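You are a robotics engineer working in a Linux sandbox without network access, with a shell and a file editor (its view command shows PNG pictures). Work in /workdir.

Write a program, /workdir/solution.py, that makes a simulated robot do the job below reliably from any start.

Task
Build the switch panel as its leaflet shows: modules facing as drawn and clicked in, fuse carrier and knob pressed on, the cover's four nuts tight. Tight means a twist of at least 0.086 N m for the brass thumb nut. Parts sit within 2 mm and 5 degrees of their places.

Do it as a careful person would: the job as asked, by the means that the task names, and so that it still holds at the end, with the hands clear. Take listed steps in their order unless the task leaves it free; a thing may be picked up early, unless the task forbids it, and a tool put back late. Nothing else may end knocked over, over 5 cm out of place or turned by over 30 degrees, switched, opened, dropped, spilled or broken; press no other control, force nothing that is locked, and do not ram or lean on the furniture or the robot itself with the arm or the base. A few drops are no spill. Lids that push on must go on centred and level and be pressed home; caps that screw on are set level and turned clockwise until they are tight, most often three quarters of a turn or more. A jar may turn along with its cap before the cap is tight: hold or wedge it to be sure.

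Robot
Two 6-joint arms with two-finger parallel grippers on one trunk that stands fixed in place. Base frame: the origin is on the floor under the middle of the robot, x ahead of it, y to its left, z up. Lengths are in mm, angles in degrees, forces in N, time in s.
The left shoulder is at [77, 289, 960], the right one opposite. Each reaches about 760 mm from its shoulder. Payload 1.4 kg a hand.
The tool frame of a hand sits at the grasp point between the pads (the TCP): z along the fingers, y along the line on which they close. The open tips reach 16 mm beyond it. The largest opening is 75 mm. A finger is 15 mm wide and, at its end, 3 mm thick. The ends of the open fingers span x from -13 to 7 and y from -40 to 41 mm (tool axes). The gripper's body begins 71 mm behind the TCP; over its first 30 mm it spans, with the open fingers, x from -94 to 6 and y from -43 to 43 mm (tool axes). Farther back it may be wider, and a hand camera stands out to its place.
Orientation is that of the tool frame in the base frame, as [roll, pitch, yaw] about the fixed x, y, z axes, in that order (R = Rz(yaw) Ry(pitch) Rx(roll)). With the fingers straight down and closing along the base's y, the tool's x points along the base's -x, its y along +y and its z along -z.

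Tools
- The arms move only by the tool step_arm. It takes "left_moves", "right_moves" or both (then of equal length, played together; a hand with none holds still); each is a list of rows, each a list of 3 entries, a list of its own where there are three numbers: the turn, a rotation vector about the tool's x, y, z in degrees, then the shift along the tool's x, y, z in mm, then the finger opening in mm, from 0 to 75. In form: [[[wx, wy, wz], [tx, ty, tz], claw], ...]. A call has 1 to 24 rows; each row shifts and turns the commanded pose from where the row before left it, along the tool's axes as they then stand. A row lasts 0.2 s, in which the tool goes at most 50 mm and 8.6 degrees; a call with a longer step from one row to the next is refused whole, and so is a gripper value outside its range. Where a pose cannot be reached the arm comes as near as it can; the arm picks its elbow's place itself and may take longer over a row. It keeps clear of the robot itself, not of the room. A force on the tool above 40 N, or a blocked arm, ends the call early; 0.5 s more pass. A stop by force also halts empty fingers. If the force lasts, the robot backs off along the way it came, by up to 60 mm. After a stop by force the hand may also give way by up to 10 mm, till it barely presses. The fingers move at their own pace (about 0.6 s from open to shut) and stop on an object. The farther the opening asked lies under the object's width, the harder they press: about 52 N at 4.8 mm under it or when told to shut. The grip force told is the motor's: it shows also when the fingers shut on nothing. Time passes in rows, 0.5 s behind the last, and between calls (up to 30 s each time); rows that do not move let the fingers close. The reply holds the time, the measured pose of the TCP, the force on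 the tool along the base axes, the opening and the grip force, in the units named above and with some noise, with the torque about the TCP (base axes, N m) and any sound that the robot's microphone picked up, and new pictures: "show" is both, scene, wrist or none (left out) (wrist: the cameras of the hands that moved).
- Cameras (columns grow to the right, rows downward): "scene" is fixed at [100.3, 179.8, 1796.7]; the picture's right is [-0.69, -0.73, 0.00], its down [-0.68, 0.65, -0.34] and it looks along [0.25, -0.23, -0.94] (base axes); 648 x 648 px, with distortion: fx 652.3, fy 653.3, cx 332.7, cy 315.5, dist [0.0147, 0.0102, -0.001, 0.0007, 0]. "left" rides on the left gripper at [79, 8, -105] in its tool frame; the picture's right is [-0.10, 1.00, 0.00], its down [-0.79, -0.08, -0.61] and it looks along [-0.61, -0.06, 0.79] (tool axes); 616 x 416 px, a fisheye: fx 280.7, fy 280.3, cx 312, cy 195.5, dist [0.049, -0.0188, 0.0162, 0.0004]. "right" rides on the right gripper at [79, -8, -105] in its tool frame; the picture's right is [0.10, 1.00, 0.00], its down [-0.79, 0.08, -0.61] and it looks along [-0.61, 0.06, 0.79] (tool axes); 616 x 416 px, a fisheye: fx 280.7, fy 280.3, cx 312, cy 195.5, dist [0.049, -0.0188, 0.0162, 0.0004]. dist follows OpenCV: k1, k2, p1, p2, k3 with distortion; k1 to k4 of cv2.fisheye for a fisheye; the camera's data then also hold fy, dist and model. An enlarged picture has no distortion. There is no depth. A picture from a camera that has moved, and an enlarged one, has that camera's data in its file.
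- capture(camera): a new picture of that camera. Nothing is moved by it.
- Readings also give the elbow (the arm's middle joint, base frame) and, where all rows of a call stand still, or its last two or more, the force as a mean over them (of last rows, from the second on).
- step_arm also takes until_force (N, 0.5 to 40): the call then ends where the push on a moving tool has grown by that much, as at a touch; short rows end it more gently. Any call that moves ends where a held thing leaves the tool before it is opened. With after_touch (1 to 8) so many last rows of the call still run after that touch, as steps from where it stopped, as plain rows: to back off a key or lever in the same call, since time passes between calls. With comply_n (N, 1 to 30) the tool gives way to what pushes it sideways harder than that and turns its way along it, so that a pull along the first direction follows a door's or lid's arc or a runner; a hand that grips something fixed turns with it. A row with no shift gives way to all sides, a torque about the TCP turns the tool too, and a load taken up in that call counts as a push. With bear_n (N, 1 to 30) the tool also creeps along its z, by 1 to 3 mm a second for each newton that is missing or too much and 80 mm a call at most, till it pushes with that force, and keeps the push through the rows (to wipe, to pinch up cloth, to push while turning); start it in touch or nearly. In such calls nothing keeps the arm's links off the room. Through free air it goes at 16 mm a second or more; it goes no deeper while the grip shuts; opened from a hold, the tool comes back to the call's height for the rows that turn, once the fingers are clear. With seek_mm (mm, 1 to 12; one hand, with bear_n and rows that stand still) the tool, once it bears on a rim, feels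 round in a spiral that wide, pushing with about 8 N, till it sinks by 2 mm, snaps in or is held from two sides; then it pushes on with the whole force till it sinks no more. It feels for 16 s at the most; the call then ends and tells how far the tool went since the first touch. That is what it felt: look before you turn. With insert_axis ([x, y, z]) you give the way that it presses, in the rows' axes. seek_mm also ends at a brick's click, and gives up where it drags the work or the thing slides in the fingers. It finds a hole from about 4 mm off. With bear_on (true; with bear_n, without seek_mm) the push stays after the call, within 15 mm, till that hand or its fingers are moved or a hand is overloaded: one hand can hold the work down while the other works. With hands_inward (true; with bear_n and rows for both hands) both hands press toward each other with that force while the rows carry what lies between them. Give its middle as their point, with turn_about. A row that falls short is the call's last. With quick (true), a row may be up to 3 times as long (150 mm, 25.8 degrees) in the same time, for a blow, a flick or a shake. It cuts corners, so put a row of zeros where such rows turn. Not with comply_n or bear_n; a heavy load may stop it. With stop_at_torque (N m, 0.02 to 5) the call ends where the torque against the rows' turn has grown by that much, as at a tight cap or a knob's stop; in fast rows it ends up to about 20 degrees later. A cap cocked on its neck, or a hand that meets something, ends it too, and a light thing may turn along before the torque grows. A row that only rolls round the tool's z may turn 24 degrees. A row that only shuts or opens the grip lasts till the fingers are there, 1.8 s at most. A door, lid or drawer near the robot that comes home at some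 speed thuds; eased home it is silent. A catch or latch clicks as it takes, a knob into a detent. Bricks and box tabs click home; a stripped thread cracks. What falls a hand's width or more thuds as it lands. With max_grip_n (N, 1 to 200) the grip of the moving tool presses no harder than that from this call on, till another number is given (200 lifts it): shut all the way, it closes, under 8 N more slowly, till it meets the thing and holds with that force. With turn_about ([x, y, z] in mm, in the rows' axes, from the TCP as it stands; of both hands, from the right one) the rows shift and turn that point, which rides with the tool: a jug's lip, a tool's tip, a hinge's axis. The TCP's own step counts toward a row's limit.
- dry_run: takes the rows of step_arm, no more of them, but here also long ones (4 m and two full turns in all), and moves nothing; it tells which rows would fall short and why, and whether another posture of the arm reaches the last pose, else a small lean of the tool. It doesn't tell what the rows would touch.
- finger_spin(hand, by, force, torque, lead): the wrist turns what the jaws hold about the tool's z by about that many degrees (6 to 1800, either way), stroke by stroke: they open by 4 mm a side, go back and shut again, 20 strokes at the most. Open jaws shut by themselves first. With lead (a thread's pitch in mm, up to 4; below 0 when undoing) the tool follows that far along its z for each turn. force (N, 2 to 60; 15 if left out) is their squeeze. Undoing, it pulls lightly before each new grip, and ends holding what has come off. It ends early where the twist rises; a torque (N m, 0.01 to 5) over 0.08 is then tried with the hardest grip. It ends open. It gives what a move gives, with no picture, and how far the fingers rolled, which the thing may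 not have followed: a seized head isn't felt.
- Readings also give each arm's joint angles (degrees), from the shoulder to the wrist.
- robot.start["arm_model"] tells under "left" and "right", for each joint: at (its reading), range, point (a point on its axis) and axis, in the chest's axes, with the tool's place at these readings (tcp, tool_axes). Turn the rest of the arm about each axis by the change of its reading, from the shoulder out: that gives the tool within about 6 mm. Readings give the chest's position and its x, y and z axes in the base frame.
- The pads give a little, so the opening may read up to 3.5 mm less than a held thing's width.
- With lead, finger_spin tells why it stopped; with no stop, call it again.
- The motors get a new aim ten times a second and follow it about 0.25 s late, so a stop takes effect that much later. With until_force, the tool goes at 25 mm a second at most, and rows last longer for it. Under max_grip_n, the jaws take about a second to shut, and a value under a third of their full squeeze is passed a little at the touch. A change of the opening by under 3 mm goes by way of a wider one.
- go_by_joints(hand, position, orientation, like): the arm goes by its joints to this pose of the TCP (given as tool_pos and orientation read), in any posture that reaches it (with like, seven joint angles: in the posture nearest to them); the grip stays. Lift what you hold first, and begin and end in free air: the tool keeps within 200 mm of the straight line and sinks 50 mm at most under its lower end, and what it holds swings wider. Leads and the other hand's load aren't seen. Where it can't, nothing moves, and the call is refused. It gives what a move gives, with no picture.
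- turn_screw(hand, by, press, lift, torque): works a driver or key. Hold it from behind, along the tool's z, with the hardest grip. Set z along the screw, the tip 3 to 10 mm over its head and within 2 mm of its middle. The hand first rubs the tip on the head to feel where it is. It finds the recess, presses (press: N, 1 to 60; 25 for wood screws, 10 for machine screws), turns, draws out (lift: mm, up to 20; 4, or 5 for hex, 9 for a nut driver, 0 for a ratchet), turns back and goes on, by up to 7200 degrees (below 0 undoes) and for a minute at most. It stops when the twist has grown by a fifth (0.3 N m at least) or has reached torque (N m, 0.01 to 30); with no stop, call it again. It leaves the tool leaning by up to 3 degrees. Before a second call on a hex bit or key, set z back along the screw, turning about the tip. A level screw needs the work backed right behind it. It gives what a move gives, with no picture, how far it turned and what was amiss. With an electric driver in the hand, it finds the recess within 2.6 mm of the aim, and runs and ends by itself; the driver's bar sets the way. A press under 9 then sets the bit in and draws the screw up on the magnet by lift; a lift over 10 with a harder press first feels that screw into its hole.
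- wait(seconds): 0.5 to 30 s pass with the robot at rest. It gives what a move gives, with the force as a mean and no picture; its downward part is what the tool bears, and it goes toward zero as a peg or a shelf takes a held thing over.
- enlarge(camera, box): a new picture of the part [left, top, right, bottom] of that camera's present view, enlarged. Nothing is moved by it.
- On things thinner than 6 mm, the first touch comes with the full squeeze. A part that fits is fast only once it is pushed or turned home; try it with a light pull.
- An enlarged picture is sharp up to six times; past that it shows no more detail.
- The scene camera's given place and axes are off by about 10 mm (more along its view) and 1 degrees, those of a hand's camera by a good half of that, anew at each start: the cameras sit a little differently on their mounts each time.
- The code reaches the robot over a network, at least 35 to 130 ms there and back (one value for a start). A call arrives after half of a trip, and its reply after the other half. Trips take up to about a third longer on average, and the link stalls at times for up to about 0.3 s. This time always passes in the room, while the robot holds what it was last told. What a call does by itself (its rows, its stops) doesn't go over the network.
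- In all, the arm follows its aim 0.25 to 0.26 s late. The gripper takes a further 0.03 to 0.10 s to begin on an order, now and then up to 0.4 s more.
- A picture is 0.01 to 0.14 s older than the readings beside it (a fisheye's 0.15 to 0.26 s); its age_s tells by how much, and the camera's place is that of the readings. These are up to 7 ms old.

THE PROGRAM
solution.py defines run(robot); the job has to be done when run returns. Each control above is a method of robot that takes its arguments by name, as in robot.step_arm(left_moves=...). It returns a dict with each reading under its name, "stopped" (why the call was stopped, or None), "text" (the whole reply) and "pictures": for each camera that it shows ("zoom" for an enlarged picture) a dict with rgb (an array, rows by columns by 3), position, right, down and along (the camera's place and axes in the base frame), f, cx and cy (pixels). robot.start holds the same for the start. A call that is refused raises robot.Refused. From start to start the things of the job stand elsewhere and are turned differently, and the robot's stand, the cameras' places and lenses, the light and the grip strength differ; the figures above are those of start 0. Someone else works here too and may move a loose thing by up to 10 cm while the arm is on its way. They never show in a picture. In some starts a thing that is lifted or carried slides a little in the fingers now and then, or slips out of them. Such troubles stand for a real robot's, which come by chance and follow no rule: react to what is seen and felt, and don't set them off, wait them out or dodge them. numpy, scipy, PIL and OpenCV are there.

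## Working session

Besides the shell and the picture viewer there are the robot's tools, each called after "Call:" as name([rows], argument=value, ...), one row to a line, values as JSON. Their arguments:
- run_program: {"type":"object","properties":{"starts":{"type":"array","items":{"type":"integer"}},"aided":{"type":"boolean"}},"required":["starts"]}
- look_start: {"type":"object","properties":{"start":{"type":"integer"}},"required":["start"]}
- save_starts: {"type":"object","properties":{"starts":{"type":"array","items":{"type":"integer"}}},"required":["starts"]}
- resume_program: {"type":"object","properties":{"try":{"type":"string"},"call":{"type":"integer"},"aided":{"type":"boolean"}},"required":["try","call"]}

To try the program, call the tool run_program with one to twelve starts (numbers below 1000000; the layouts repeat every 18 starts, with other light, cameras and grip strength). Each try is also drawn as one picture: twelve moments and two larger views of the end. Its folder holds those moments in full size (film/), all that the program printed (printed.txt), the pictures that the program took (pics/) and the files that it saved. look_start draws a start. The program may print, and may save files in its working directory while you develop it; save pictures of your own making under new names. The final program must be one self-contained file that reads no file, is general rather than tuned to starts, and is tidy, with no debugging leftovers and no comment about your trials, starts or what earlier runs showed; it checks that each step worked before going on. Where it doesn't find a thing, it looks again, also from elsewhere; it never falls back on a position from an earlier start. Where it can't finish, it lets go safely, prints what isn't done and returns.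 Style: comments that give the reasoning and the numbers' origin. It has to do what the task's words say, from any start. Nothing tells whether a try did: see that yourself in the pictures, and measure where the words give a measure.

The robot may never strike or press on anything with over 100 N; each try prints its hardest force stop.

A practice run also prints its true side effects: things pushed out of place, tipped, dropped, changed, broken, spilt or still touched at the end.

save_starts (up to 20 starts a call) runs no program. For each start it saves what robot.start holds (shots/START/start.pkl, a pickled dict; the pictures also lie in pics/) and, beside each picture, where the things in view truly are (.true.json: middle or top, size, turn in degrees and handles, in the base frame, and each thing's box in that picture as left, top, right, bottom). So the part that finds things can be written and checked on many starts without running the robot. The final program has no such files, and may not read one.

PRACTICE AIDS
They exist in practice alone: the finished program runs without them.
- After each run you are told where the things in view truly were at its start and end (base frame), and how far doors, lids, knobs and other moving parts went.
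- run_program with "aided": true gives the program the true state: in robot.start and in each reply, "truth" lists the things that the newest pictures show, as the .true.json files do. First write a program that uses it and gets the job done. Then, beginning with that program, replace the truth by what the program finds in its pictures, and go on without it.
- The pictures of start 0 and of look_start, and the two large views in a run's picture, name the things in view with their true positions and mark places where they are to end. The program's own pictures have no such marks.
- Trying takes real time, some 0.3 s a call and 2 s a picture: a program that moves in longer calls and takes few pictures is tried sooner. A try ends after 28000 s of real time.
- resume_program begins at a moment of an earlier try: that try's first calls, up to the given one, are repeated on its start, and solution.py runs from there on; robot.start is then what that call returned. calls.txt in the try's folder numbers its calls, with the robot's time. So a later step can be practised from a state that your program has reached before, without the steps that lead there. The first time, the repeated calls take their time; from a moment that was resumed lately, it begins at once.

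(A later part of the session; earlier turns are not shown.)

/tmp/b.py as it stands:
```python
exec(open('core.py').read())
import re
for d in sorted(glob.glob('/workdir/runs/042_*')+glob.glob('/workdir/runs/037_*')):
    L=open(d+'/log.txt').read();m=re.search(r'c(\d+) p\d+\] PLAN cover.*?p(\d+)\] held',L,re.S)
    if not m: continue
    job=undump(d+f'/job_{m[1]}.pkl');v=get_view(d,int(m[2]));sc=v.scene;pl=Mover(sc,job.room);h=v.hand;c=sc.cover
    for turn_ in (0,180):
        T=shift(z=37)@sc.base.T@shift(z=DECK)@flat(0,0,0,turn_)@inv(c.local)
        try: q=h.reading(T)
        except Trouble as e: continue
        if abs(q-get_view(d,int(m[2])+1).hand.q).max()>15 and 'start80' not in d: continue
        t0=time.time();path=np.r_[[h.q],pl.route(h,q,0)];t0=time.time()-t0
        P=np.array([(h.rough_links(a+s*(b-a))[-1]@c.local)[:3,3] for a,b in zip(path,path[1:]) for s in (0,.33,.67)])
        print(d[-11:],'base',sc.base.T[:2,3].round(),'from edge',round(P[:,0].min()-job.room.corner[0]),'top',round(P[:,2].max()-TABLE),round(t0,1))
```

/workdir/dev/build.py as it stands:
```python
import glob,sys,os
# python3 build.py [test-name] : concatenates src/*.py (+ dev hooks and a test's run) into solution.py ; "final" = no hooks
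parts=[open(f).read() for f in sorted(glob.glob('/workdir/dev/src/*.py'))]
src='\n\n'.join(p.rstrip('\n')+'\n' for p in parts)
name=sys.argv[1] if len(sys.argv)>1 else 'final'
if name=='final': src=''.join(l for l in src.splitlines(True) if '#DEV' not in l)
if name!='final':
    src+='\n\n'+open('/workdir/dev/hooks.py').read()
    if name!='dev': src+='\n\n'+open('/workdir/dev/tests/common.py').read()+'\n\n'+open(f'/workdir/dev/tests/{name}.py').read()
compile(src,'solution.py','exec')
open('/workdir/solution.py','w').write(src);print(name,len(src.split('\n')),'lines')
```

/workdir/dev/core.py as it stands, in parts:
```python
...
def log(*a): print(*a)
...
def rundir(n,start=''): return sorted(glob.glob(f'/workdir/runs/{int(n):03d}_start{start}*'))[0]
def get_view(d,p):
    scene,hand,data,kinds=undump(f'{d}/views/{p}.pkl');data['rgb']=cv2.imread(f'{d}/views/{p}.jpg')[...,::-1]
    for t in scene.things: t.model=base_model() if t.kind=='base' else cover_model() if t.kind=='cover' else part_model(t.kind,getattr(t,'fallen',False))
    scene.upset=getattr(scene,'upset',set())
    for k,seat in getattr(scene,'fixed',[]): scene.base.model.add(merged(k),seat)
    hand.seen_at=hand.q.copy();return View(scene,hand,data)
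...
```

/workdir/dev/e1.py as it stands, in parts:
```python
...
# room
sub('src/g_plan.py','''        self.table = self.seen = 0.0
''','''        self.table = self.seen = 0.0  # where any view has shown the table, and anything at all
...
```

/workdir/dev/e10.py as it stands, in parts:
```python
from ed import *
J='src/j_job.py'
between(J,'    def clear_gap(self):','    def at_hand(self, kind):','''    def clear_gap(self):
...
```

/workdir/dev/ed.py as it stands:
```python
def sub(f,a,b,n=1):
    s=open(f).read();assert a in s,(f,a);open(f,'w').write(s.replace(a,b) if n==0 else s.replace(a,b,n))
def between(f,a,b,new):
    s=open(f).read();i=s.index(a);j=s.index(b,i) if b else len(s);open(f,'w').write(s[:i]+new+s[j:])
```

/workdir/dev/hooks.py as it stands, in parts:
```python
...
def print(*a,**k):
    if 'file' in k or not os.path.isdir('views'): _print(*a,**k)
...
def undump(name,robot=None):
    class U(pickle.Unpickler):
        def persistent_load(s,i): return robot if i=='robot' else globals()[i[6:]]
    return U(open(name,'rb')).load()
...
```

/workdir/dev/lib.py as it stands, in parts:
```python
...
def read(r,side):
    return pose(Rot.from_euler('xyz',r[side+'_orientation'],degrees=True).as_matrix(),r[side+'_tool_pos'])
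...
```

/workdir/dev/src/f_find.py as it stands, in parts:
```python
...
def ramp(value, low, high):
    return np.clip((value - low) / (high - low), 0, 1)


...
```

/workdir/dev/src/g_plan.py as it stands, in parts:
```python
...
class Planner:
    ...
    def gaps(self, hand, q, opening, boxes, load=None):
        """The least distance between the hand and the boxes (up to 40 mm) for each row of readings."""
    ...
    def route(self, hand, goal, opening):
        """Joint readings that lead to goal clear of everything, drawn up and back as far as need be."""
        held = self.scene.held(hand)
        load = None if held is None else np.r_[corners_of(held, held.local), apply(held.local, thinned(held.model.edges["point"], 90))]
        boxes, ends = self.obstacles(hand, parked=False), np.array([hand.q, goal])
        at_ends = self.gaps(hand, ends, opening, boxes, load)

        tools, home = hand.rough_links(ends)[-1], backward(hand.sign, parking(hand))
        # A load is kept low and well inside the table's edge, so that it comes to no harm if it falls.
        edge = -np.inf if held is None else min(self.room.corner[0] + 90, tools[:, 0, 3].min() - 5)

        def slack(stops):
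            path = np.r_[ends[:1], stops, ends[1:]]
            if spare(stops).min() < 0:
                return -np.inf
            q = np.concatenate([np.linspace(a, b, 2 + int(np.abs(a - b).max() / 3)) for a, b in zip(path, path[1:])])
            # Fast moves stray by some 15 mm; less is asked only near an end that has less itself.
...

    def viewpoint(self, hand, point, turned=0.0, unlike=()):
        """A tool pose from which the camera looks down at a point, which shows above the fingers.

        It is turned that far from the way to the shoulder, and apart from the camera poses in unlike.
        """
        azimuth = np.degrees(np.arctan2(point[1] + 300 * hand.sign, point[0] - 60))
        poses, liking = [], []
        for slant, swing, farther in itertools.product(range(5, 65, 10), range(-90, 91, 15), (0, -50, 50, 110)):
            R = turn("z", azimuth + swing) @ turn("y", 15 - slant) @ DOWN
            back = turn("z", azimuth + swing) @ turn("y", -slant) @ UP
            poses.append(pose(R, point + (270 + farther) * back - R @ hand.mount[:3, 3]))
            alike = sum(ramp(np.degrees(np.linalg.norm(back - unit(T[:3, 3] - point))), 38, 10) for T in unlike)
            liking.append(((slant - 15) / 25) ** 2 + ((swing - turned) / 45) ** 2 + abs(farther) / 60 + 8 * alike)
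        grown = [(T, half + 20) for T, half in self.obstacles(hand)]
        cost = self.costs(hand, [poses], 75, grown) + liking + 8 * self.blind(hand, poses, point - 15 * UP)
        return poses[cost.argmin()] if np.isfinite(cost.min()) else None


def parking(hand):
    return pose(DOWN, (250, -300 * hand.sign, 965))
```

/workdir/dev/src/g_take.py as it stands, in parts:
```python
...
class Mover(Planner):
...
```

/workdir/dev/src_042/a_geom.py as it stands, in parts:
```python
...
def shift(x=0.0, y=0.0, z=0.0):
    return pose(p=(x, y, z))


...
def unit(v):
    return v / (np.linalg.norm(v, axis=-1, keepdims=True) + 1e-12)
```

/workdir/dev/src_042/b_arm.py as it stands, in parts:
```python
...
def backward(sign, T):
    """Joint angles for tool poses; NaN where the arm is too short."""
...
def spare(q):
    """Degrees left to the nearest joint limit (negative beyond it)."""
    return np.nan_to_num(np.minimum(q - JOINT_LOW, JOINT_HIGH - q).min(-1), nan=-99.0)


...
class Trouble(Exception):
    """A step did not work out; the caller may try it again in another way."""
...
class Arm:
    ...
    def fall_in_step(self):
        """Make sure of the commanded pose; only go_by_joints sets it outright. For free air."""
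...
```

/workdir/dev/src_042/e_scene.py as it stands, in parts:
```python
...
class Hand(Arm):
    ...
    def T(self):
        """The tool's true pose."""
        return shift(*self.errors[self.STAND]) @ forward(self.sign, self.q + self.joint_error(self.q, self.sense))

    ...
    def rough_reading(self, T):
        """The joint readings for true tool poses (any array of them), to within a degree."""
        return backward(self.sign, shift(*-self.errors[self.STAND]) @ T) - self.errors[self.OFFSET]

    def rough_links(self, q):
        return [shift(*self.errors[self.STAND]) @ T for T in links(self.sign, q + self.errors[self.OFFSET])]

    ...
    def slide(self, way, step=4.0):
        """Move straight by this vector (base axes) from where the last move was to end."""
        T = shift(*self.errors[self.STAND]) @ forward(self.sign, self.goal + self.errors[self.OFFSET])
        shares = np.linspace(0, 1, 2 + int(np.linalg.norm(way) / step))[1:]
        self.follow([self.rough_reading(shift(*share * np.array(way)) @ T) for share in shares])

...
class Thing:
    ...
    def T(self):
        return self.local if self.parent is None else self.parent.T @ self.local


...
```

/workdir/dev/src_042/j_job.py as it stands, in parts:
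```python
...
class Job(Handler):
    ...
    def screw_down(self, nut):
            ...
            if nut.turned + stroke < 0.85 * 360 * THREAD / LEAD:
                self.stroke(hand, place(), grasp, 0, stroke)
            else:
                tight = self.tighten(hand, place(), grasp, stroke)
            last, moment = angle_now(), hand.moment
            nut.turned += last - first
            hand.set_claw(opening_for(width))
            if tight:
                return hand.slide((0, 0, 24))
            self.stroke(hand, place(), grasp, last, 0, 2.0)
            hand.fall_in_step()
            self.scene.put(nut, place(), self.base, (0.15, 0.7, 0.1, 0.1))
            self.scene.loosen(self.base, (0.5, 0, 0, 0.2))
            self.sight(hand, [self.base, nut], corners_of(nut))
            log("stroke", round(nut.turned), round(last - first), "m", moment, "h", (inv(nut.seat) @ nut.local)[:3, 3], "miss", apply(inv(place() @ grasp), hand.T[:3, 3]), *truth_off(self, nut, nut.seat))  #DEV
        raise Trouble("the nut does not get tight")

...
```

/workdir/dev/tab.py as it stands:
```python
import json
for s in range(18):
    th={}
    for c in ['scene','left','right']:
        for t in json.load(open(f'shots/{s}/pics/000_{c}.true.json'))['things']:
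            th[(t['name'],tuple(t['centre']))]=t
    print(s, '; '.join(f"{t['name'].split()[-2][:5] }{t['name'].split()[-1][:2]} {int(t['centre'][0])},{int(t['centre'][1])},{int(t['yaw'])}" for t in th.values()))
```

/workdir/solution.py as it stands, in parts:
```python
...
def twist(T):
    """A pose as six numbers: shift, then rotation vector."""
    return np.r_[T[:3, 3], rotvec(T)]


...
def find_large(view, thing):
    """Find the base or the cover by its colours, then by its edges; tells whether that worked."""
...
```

```bash
cd /workdir/dev; sed -i "s#job=undump(d+f'/job_{m\[1\]}.pkl')#job=undump(max(glob.glob(d+'/job_*.pkl'),key=os.path.getmtime))#" /tmp/b.py; python3 /tmp/b.py; ./rg 042_75 240 247 170; ./rg 042_87 259 264 170; cat > /tmp/c.py <<'E'
exec(open('core.py').read())
for s,p in ((75,245),(87,263)):
    d=rundir(42,s);job=undump(max(glob.glob(d+'/job_*.pkl'),key=os.path.getmtime));v=get_view(d,p);sc=v.scene;pl=Mover(sc,job.room);h=v.hand
    path=np.r_[[h.q],pl.route(h,backward(h.sign,parking(h)),h.claw)]
    for q in path: print(q.round(),h.rough_links(q)[-1][:3,3].round())
E
python3 /tmp/c.py; sed -n '1126,1132p' ../runs/042_start75/calls.txt
```

```text
037_start60 base [474. -34.] from edge 107 top 212 0.6
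037_start61 base [537.  16.] from edge 78 top 211 0.6
037_start63 base [398. -14.] from edge 125 top 249 0.6
037_start64 base [490.  40.] from edge 115 top 146 0.6
037_start65 base [419.  34.] from edge 115 top 204 0.5
037_start68 base [455. 132.] from edge 94 top 263 0.6
037_start69 base [523.  36.] from edge 137 top 232 0.7
037_start70 base [435.  -2.] from edge 130 top 157 0.3
037_start71 base [389.  80.] from edge 100 top 198 0.5
42_start120 base [441.  30.] from edge 119 top 230 0.5
042_start72 base [486.  42.] from edge 94 top 175 0.6
042_start73 base [432.  80.] from edge 130 top 198 0.5
042_start74 base [365.  48.] from edge 95 top 251 0.9
042_start75 base [515.  -6.] from edge 123 top 219 0.6
042_start77 base [407. -17.] from edge 109 top 183 0.6
042_start79 base [538.  15.] from edge 86 top 213 0.6
042_start80 base [522.  38.] from edge 123 top 227 0.7
042_start85 base [374.   9.] from edge 146 top 203 0.6
042_start87 base [525.  36.] from edge 139 top 232 0.8
042_start89 base [390.  82.] from edge 100 top 197 0.6
c1041 p240 stroke 1337 148 m [0.03 -0.07 -0.02] h [-0.12 0.08 2.17] miss [1.7 1.05 2.66] T [68.5 -51.1] yaw -16 tilt 0 foot 0.0
c1049 p241 stroke 1486 149 m [0. -0.02 0.04] h [-0.12 0.07 1.85] miss [3.14 2.45 2.06] T [68.5 -51.1] yaw -16 tilt 0 foot 0.0
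c1057 p242 stroke 1635 149 m [-0.02 -0.09 0.05] h [-0.13 0.08 1.54] miss [2.84 1.8 1.6 ] T [68.5 -51.1] yaw -16 tilt 0 foot 0.0
c1065 p243 stroke 1784 149 m [-0.05 -0.13 0.05] h [-0.12 0.09 1.27] miss [2.91 2.44 2.75] T [68.5 -51.1] yaw -16 tilt 0 foot 0.0
c1068 p243 twist 12 [0.05 0.1 0.03] 17.9
c1069 p243 twist 24 [0. 0.13 0.04] 17.9
c1070 p243 twist 36 [-0.02 0.03 0.01] 17.8
c1071 p243 twist 48 [0.03 0.05 0.02] 17.0
c1072 p243 twist 60 [-0.09 -0.11 0.06] 17.0
c1073 p243 twist 72 [0.11 0.09 0.04] 17.0
c1074 p243 twist 84 [0.07 0. 0.03] 17.0
c1075 p243 twist 96 [0.08 -0.07 0.08] 17.0
c1076 p243 twist 108 [0.02 -0.03 0.08] 17.0
c1077 p243 twist 120 [-0.05 0.02 0.03] 17.0
c1078 p243 twist 132 [0.08 -0.12 0.07] 17.0
c1079 p243 twist 144 [-0.01 -0.14 0.05] 17.0
c1080 p243 twist 156 [-0.01 -0.14 0.04] 17.0
c1085 p244 stroke 1933 149 m [-0.01 -0.14 0.04] h [-0.13 0.09 1.04] miss [2.16 1.64 2.79] T [68.5 -51.1] yaw -16 tilt 0 foot 0.0
c1088 p244 twist 12 [0.07 0.09 0.03] 17.8
c1089 p244 twist 24 [-0.03 0.04 0.04] 17.8
c1090 p244 twist 36 [0.04 0.1 0.02] 17.8
c1091 p244 twist 48 [0.07 0.08 0.06] 17.7
c1092 p244 twist 60 [-0.04 -0.02 0.05] 17.8
c1093 p244 twist 72 [0.02 0.08 0.03] 17.8
c1094 p244 twist 84 [-0.01 0. 0.02] 17.8
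c1095 p244 twist 96 [0. -0.06 0.03] 17.7
c1096 p244 twist 108 [0.1 -0.02 0.05] 17.7
c1097 p244 twist 120 [0.08 0. 0.03] 17.7
c1098 p244 twist 132 [0.04 0. -0.03] 17.5
c1099 p244 twist 144 [-0.08 -0.02 0.07] 17.0
c1100 p244 twist 156 [0.06 -0.13 0.04] 17.0
c1105 p245 stroke 2082 149 m [0.06 -0.13 0.04] h [-0.13 0.1 0.76] miss [2.91 2.05 3. ] T [68.5 -51.1] yaw -16 tilt 0 foot 0.0
c1108 p245 twist 12 [0.02 0.07 -0.01] 18.0
c1109 p245 twist 24 [-0.01 0.08 0.03] 18.0
c1110 p245 twist 36 [0.12 0.14 0.05] 18.0
c1111 p245 twist 48 [0.08 0.06 0.06] 18.0
c1112 p245 twist 60 [-0.09 -0.03 0.02] 18.0
c1113 p245 twist 72 [0.01 0.05 0.05] 18.0
c1114 p245 twist 84 [0.07 0.03 0.04] 18.0
c1115 p245 twist 96 [0.04 -0.04 0.07] 18.0
c1116 p245 twist 108 [0. 0. 0.04] 17.0
c1117 p245 twist 120 [0.01 -0.03 0.08] 17.0
c1118 p245 twist 132 [0.02 -0.01 0.15] 17.0
c1119 p245 twist 135 [-0.03 -0.15 0.19] 16.6
c1120 p245 twist 138 [-0.04 -0.13 0.22] 16.6
c1121 p245 twist 141 [-0.05 -0.12 0.24] 16.6
c1122 p245 twist 144 [-0.07 0.09 0.28] 16.6
c1123 p245 twist 147 [-0.06 0.05 0.29] 16.6
c1124 p245 twist 150 [0.01 0.02 0.31] 16.6
c1125 p245 TEXT time: 1661.9 | left_tool_pos: [423.8, 116.5, 811.2] | left_orientation: [-177.5, -1.3, 101.4] | left_wrist_force: [0.7, 0.3, 0.3] | left_mean force: 
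c1126 p245 STEP nut True 1664
c1126 p245 PLAN nut right 6.1 lean 30 30 [391. 32.] 
c1129 p245 OUT OF STEP [3.39 -2. 0.01 2.33 0.91 6.8 ] time: 1671.4
c1129 p245 TROUBLE the left arm fell short ['fit', 'fetch', 'pick', 'reach', 'travel', 'park', 'go', 'follow']
c1138 p247 PLAN nut right 6.1 lean 30 30 [391. 32.] 
c1135 p259 stroke 1487 149 m [0.05 -0.2 0.02] h [-0.16 0.1 2.25] miss [2.2 1.45 2.71] T [-0. -1.] yaw -88 tilt 0 foot 53.0
c1144 p260 stroke 1636 149 m [0.02 0.01 0.05] h [-0.14 0.1 1.87] miss [0.07 1.61 2.73] T [-0. -1.] yaw 118 tilt 0 foot 53.0
c1153 p261 stroke 1784 148 m [0.02 -0.15 0.06] h [-0.16 0.11 1.64] miss [-0.41 0.24 1.69] T [-0.2 0.9] yaw -24 tilt 0 foot 53.0
c1156 p261 twist 12 [-0.09 -0.08 0.03] 17.8
c1157 p261 twist 24 [0.09 0.12 0.03] 17.8
c1158 p261 twist 36 [0.03 0.12 0.03] 17.8
c1159 p261 twist 48 [-0.11 -0.07 0.06] 17.8
c1160 p261 twist 60 [-0.15 -0.08 0.05] 17.8
c1161 p261 twist 72 [-0.05 0.07 0.04] 17.8
c1162 p261 twist 84 [0.01 0.05 0.01] 17.8
c1163 p261 twist 96 [-0.06 0.01 0.03] 17.8
c1164 p261 twist 108 [-0.03 -0.11 0.03] 17.8
c1165 p261 twist 120 [0.04 -0.01 0.05] 17.8
c1166 p261 twist 132 [0.02 -0.07 0.03] 17.8
c1167 p261 twist 144 [0.01 -0.09 0.04] 17.8
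c1168 p261 twist 156 [0.03 -0.17 0.05] 17.8
c1173 p262 stroke 1933 149 m [0.03 -0.17 0.05] h [-0.16 0.12 1.42] miss [0.22 0.23 2.36] T [-0.2 0.9] yaw -171 tilt 0 foot 52.0
c1176 p262 twist 12 [-0.03 0.16 0.03] 17.9
c1177 p262 twist 24 [-0.02 0.04 0.06] 17.9
c1178 p262 twist 36 [0. 0.11 0.04] 17.9
c1179 p262 twist 48 [0.09 0.13 0.06] 17.9
c1180 p262 twist 60 [0.04 0.08 0.07] 17.9
c1181 p262 twist 72 [0.01 0.03 0.03] 17.9
c1182 p262 twist 84 [-0.05 -0.09 0.04] 17.9
c1183 p262 twist 96 [0.09 0.03 0.05] 17.9
c1184 p262 twist 108 [-0.01 -0.13 0.06] 17.9
c1185 p262 twist 120 [-0.03 -0.15 0.03] 17.9
c1186 p262 twist 132 [0. -0.15 0.07] 17.9
c1187 p262 twist 144 [0. -0.15 0.03] 17.9
c1188 p262 twist 156 [-0.03 -0.06 0.02] 17.9
c1193 p263 stroke 2082 149 m [-0.03 -0.06 0.02] h [-0.14 0.12 1.02] miss [0.07 0.48 1.71] T [-0.2 0.9] yaw 41 tilt 0 foot 52.0
c1196 p263 twist 12 [0.04 0. 0.03] 17.0
c1197 p263 twist 24 [0.04 0. 0.06] 17.0
c1198 p263 twist 36 [0.07 0.14 0.06] 17.0
c1199 p263 twist 48 [0.02 0.04 0.13] 17.0
c1200 p263 twist 60 [-0.07 -0.09 0.14] 17.0
c1201 p263 twist 63 [-0.01 -0.18 0.21] 16.7
c1202 p263 twist 66 [0.09 0.06 0.21] 16.7
c1203 p263 twist 69 [-0.01 -0.13 0.22] 16.9
c1204 p263 twist 72 [0.13 0.08 0.28] 16.9
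c1205 p263 twist 75 [-0.05 -0.01 0.28] 16.4
c1206 p263 twist 78 [0.04 -0.02 0.34] 16.9
c1207 p263 TEXT time: 1693.6 | left_tool_pos: [448.7, 146.0, 811.5] | left_orientation: [-177.8, -0.3, -176.0] | left_wrist_force: [0.6, -0.1, 1.9] | left_mean force
c1208 p263 STEP nut True 1696
c1208 p263 PLAN nut right 7.1 lean 30 30 [405. 117.] 
c1211 p263 OUT OF STEP [1.83 -3.07 2.07 0.16 -0.33 5.01] time: 1702.5
c1211 p263 TROUBLE the left arm fell short ['fit', 'fetch', 'pick', 'reach', 'travel', 'park', 'go', 'follow']
[21. 41. 88. 54. 89. 90.] [433. 104. 813.]
[21. 40. 86. 57. 89. 90.] [433. 104. 833.]
[ 11.  16. 101.  65.  90.  45.] [358. 211. 921.]
[  0.  -8. 116.  73.  90.   0.] [260. 300. 966.]
[ -0.  -8. 116.  73.  90.   0.] [260. 300. 966.]
[14. 39. 91. 49. 88. 94.] [457. 153. 816.]
[14. 37. 89. 53. 88. 94.] [457. 153. 836.]
[  7.  15. 102.  63.  89.  47.] [358. 234. 919.]
[  0.  -8. 116.  73.  90.   0.] [252. 306. 966.]
[ -0.  -8. 116.  73.  90.   0.] [252. 306. 966.]
1126 1664.2 s step_arm
1127 1666.6 s step_arm
1128 1670.0 s step_arm
1129 1671.4 s step_arm
1130 1672.2 s go_by_joints
1131 1675.0 s step_arm
1132 1676.4 s step_arm
```

```bash
cd /workdir/dev; cat > /tmp/e.py <<'E'
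exec(open('ed.py').read())
f='src/g_plan.py'
between(f,"        # A load is kept low and well inside","    def viewpoint",'''
        def risk(places):
            """A load is kept low and well inside the table's edge, so that it comes to no harm if it falls."""
            outside = min(self.room.corner[0] + 90, tools[:, 0, 3].min() - 5) - places[:, 0].min()
            return 0 if held is None else 6 * ramp(outside, 0, 60) + 6 * ramp(places[:, 2].max() - tools[:, 2, 3].max(), 30, 130)

        def slack(stops):
            path = np.r_[ends[:1], stops, ends[1:]]
            if spare(stops).min() < 0:
                return -np.inf
            q = np.concatenate([np.linspace(a, b, 2 + int(np.abs(a - b).max() / 3)) for a, b in zip(path, path[1:])])
            # Fast moves stray by some 15 mm; less is asked only near an end that has less itself.
            asked = np.minimum(18, (at_ends - 2 + np.abs(q[:, None] - ends).max(2)).min(1))
            lack = np.minimum(self.gaps(hand, q, opening, boxes, load) - asked, 0)
            return -np.linalg.norm(lack, 4) - risk(hand.rough_links(q)[-1][:, :3, 3])

        def inward(T, distance):
            return shift(*distance * unit([60, -300 * hand.sign] - T[:2, 3])) @ T

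        best, higher = (-np.inf, np.array([home])), tools[:, 2, 3] - tools[:, 2, 3].min()
        ways = [(np.maximum(rise - higher, 0), back) for rise in (0, 20, 40, 60, 85) for back in (0, 60)]
        ways += [((rise, rise), back) for rise, back in ((25, 0), (25, 30), (60, 15), (60, 70), (110, 40), (110, 120))]
        # Rather than go higher, the middle of the way is drawn back toward the shoulder.
        for share, (rises, back), bow in itertools.product((0, 1 / 3, 1), ways, (0, 50)):
            first, last = (hand.rough_reading(inward(shift(z=rise) @ T, back)) for rise, T in zip(rises, tools))
            middle = hand.rough_reading(inward(hand.rough_links((first + last) / 2)[-1], bow))
            stops = np.array([first, (1 - share) * middle + share * home, last])
            best = max(best, (slack(stops), stops), key=lambda entry: entry[0])
            if best[0] == 0:
                return np.r_[stops, ends[1:]]
        # A large load in a tight place: the best of those ways is bent at random till it is free.
        chance = np.random.default_rng(0)
        for _ in range(700):
            stops = best[1] + chance.normal(0, 4, best[1].shape) * (chance.random(best[1].shape) < 0.3)
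            best = max(best, (slack(stops), stops), key=lambda entry: entry[0])
            if best[0] > -1.5:
                break
        if best[0] < -18:
            raise Trouble(f"the {hand.side} arm finds no free way")
        log("route", round(best[0], 1))  #DEV
        return np.r_[best[1], ends[1:]]

''')
sub('src/j_job.py',"""                return hand.slide((0, 0, 24))
""","""                hand.slide((0, 0, 24))
                return hand.fall_in_step()
""")
E
python3 /tmp/e.py; python3 /tmp/b.py | paste - - | cut -c1-150
```

```text
route -1.2	037_start60 base [474. -34.] from edge 125 top 114 0.7
route -1.2	037_start61 base [537.  16.] from edge 95 top 146 1.2
route -3.9	037_start63 base [398. -14.] from edge 148 top 181 3.6
route -1.3	037_start64 base [490.  40.] from edge 111 top 139 0.9
route -1.5	037_start65 base [419.  34.] from edge 122 top 121 0.6
route -1.3	037_start68 base [455. 132.] from edge 118 top 144 1.5
route -0.0	037_start69 base [523.  36.] from edge 122 top 115 0.6
route -1.1	037_start70 base [435.  -2.] from edge 98 top 133 0.6
route -2.0	037_start71 base [389.  80.] from edge 128 top 152 3.5
route -0.6	42_start120 base [441.  30.] from edge 85 top 120 0.6
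route -0.0	042_start72 base [486.  42.] from edge 117 top 108 0.6
route -0.0	042_start73 base [432.  80.] from edge 117 top 113 0.5
route -4.6	042_start74 base [365.  48.] from edge 118 top 191 3.7
route -0.9	042_start75 base [515.  -6.] from edge 88 top 124 0.6
route -0.4	042_start77 base [407. -17.] from edge 105 top 127 0.6
route -1.5	042_start79 base [538.  15.] from edge 114 top 141 1.7
route -1.3	042_start80 base [522.  38.] from edge 101 top 123 0.8
route -3.5	042_start85 base [374.   9.] from edge 85 top 178 3.3
route -1.0	042_start87 base [525.  36.] from edge 111 top 132 1.1
route -2.3	042_start89 base [390.  82.] from edge 123 top 155 3.7
```

```bash
cd /workdir/dev; cat > /tmp/a.py <<'E'
exec(open('core.py').read())
for s in (76,80,72,79,87):
    v=get_view(rundir(42,s),3);b=v.scene.base;print(s,b.known,find_large(v,b),twist(b.T))
E
python3 /tmp/a.py; python3 build.py full; python3 -m pyflakes ../solution.py 2>&1 | head; cp -r src src_043
```

```text
large base 0.42 [(np.float64(0.54), np.int64(244)), (np.float64(0.84), np.int64(377))]
76 False True [537.    22.99 740.    -0.     0.   -91.68]
large base 0.6 [(np.float64(0.84), np.int64(380)), (np.float64(0.91), np.int64(409))]
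80 False True [528.73  39.22 740.     0.    -0.   -90.61]
large base 0.6 [(np.float64(0.86), np.int64(387)), (np.float64(0.79), np.int64(356))]
72 False True [476.48  46.17 740.     0.    -0.    90.74]
large base 0.51 [(np.float64(0.72), np.int64(326)), (np.float64(0.79), np.int64(357))]
79 False True [533.84  11.93 740.    -0.    -0.   -93.28]
large base 0.51 [(np.float64(0.8), np.int64(359)), (np.float64(0.88), np.int64(397))]
87 False True [526.54  25.89 740.    -0.     0.   -90.63]
full 2594 lines
python3.13: No module named pyflakes
```

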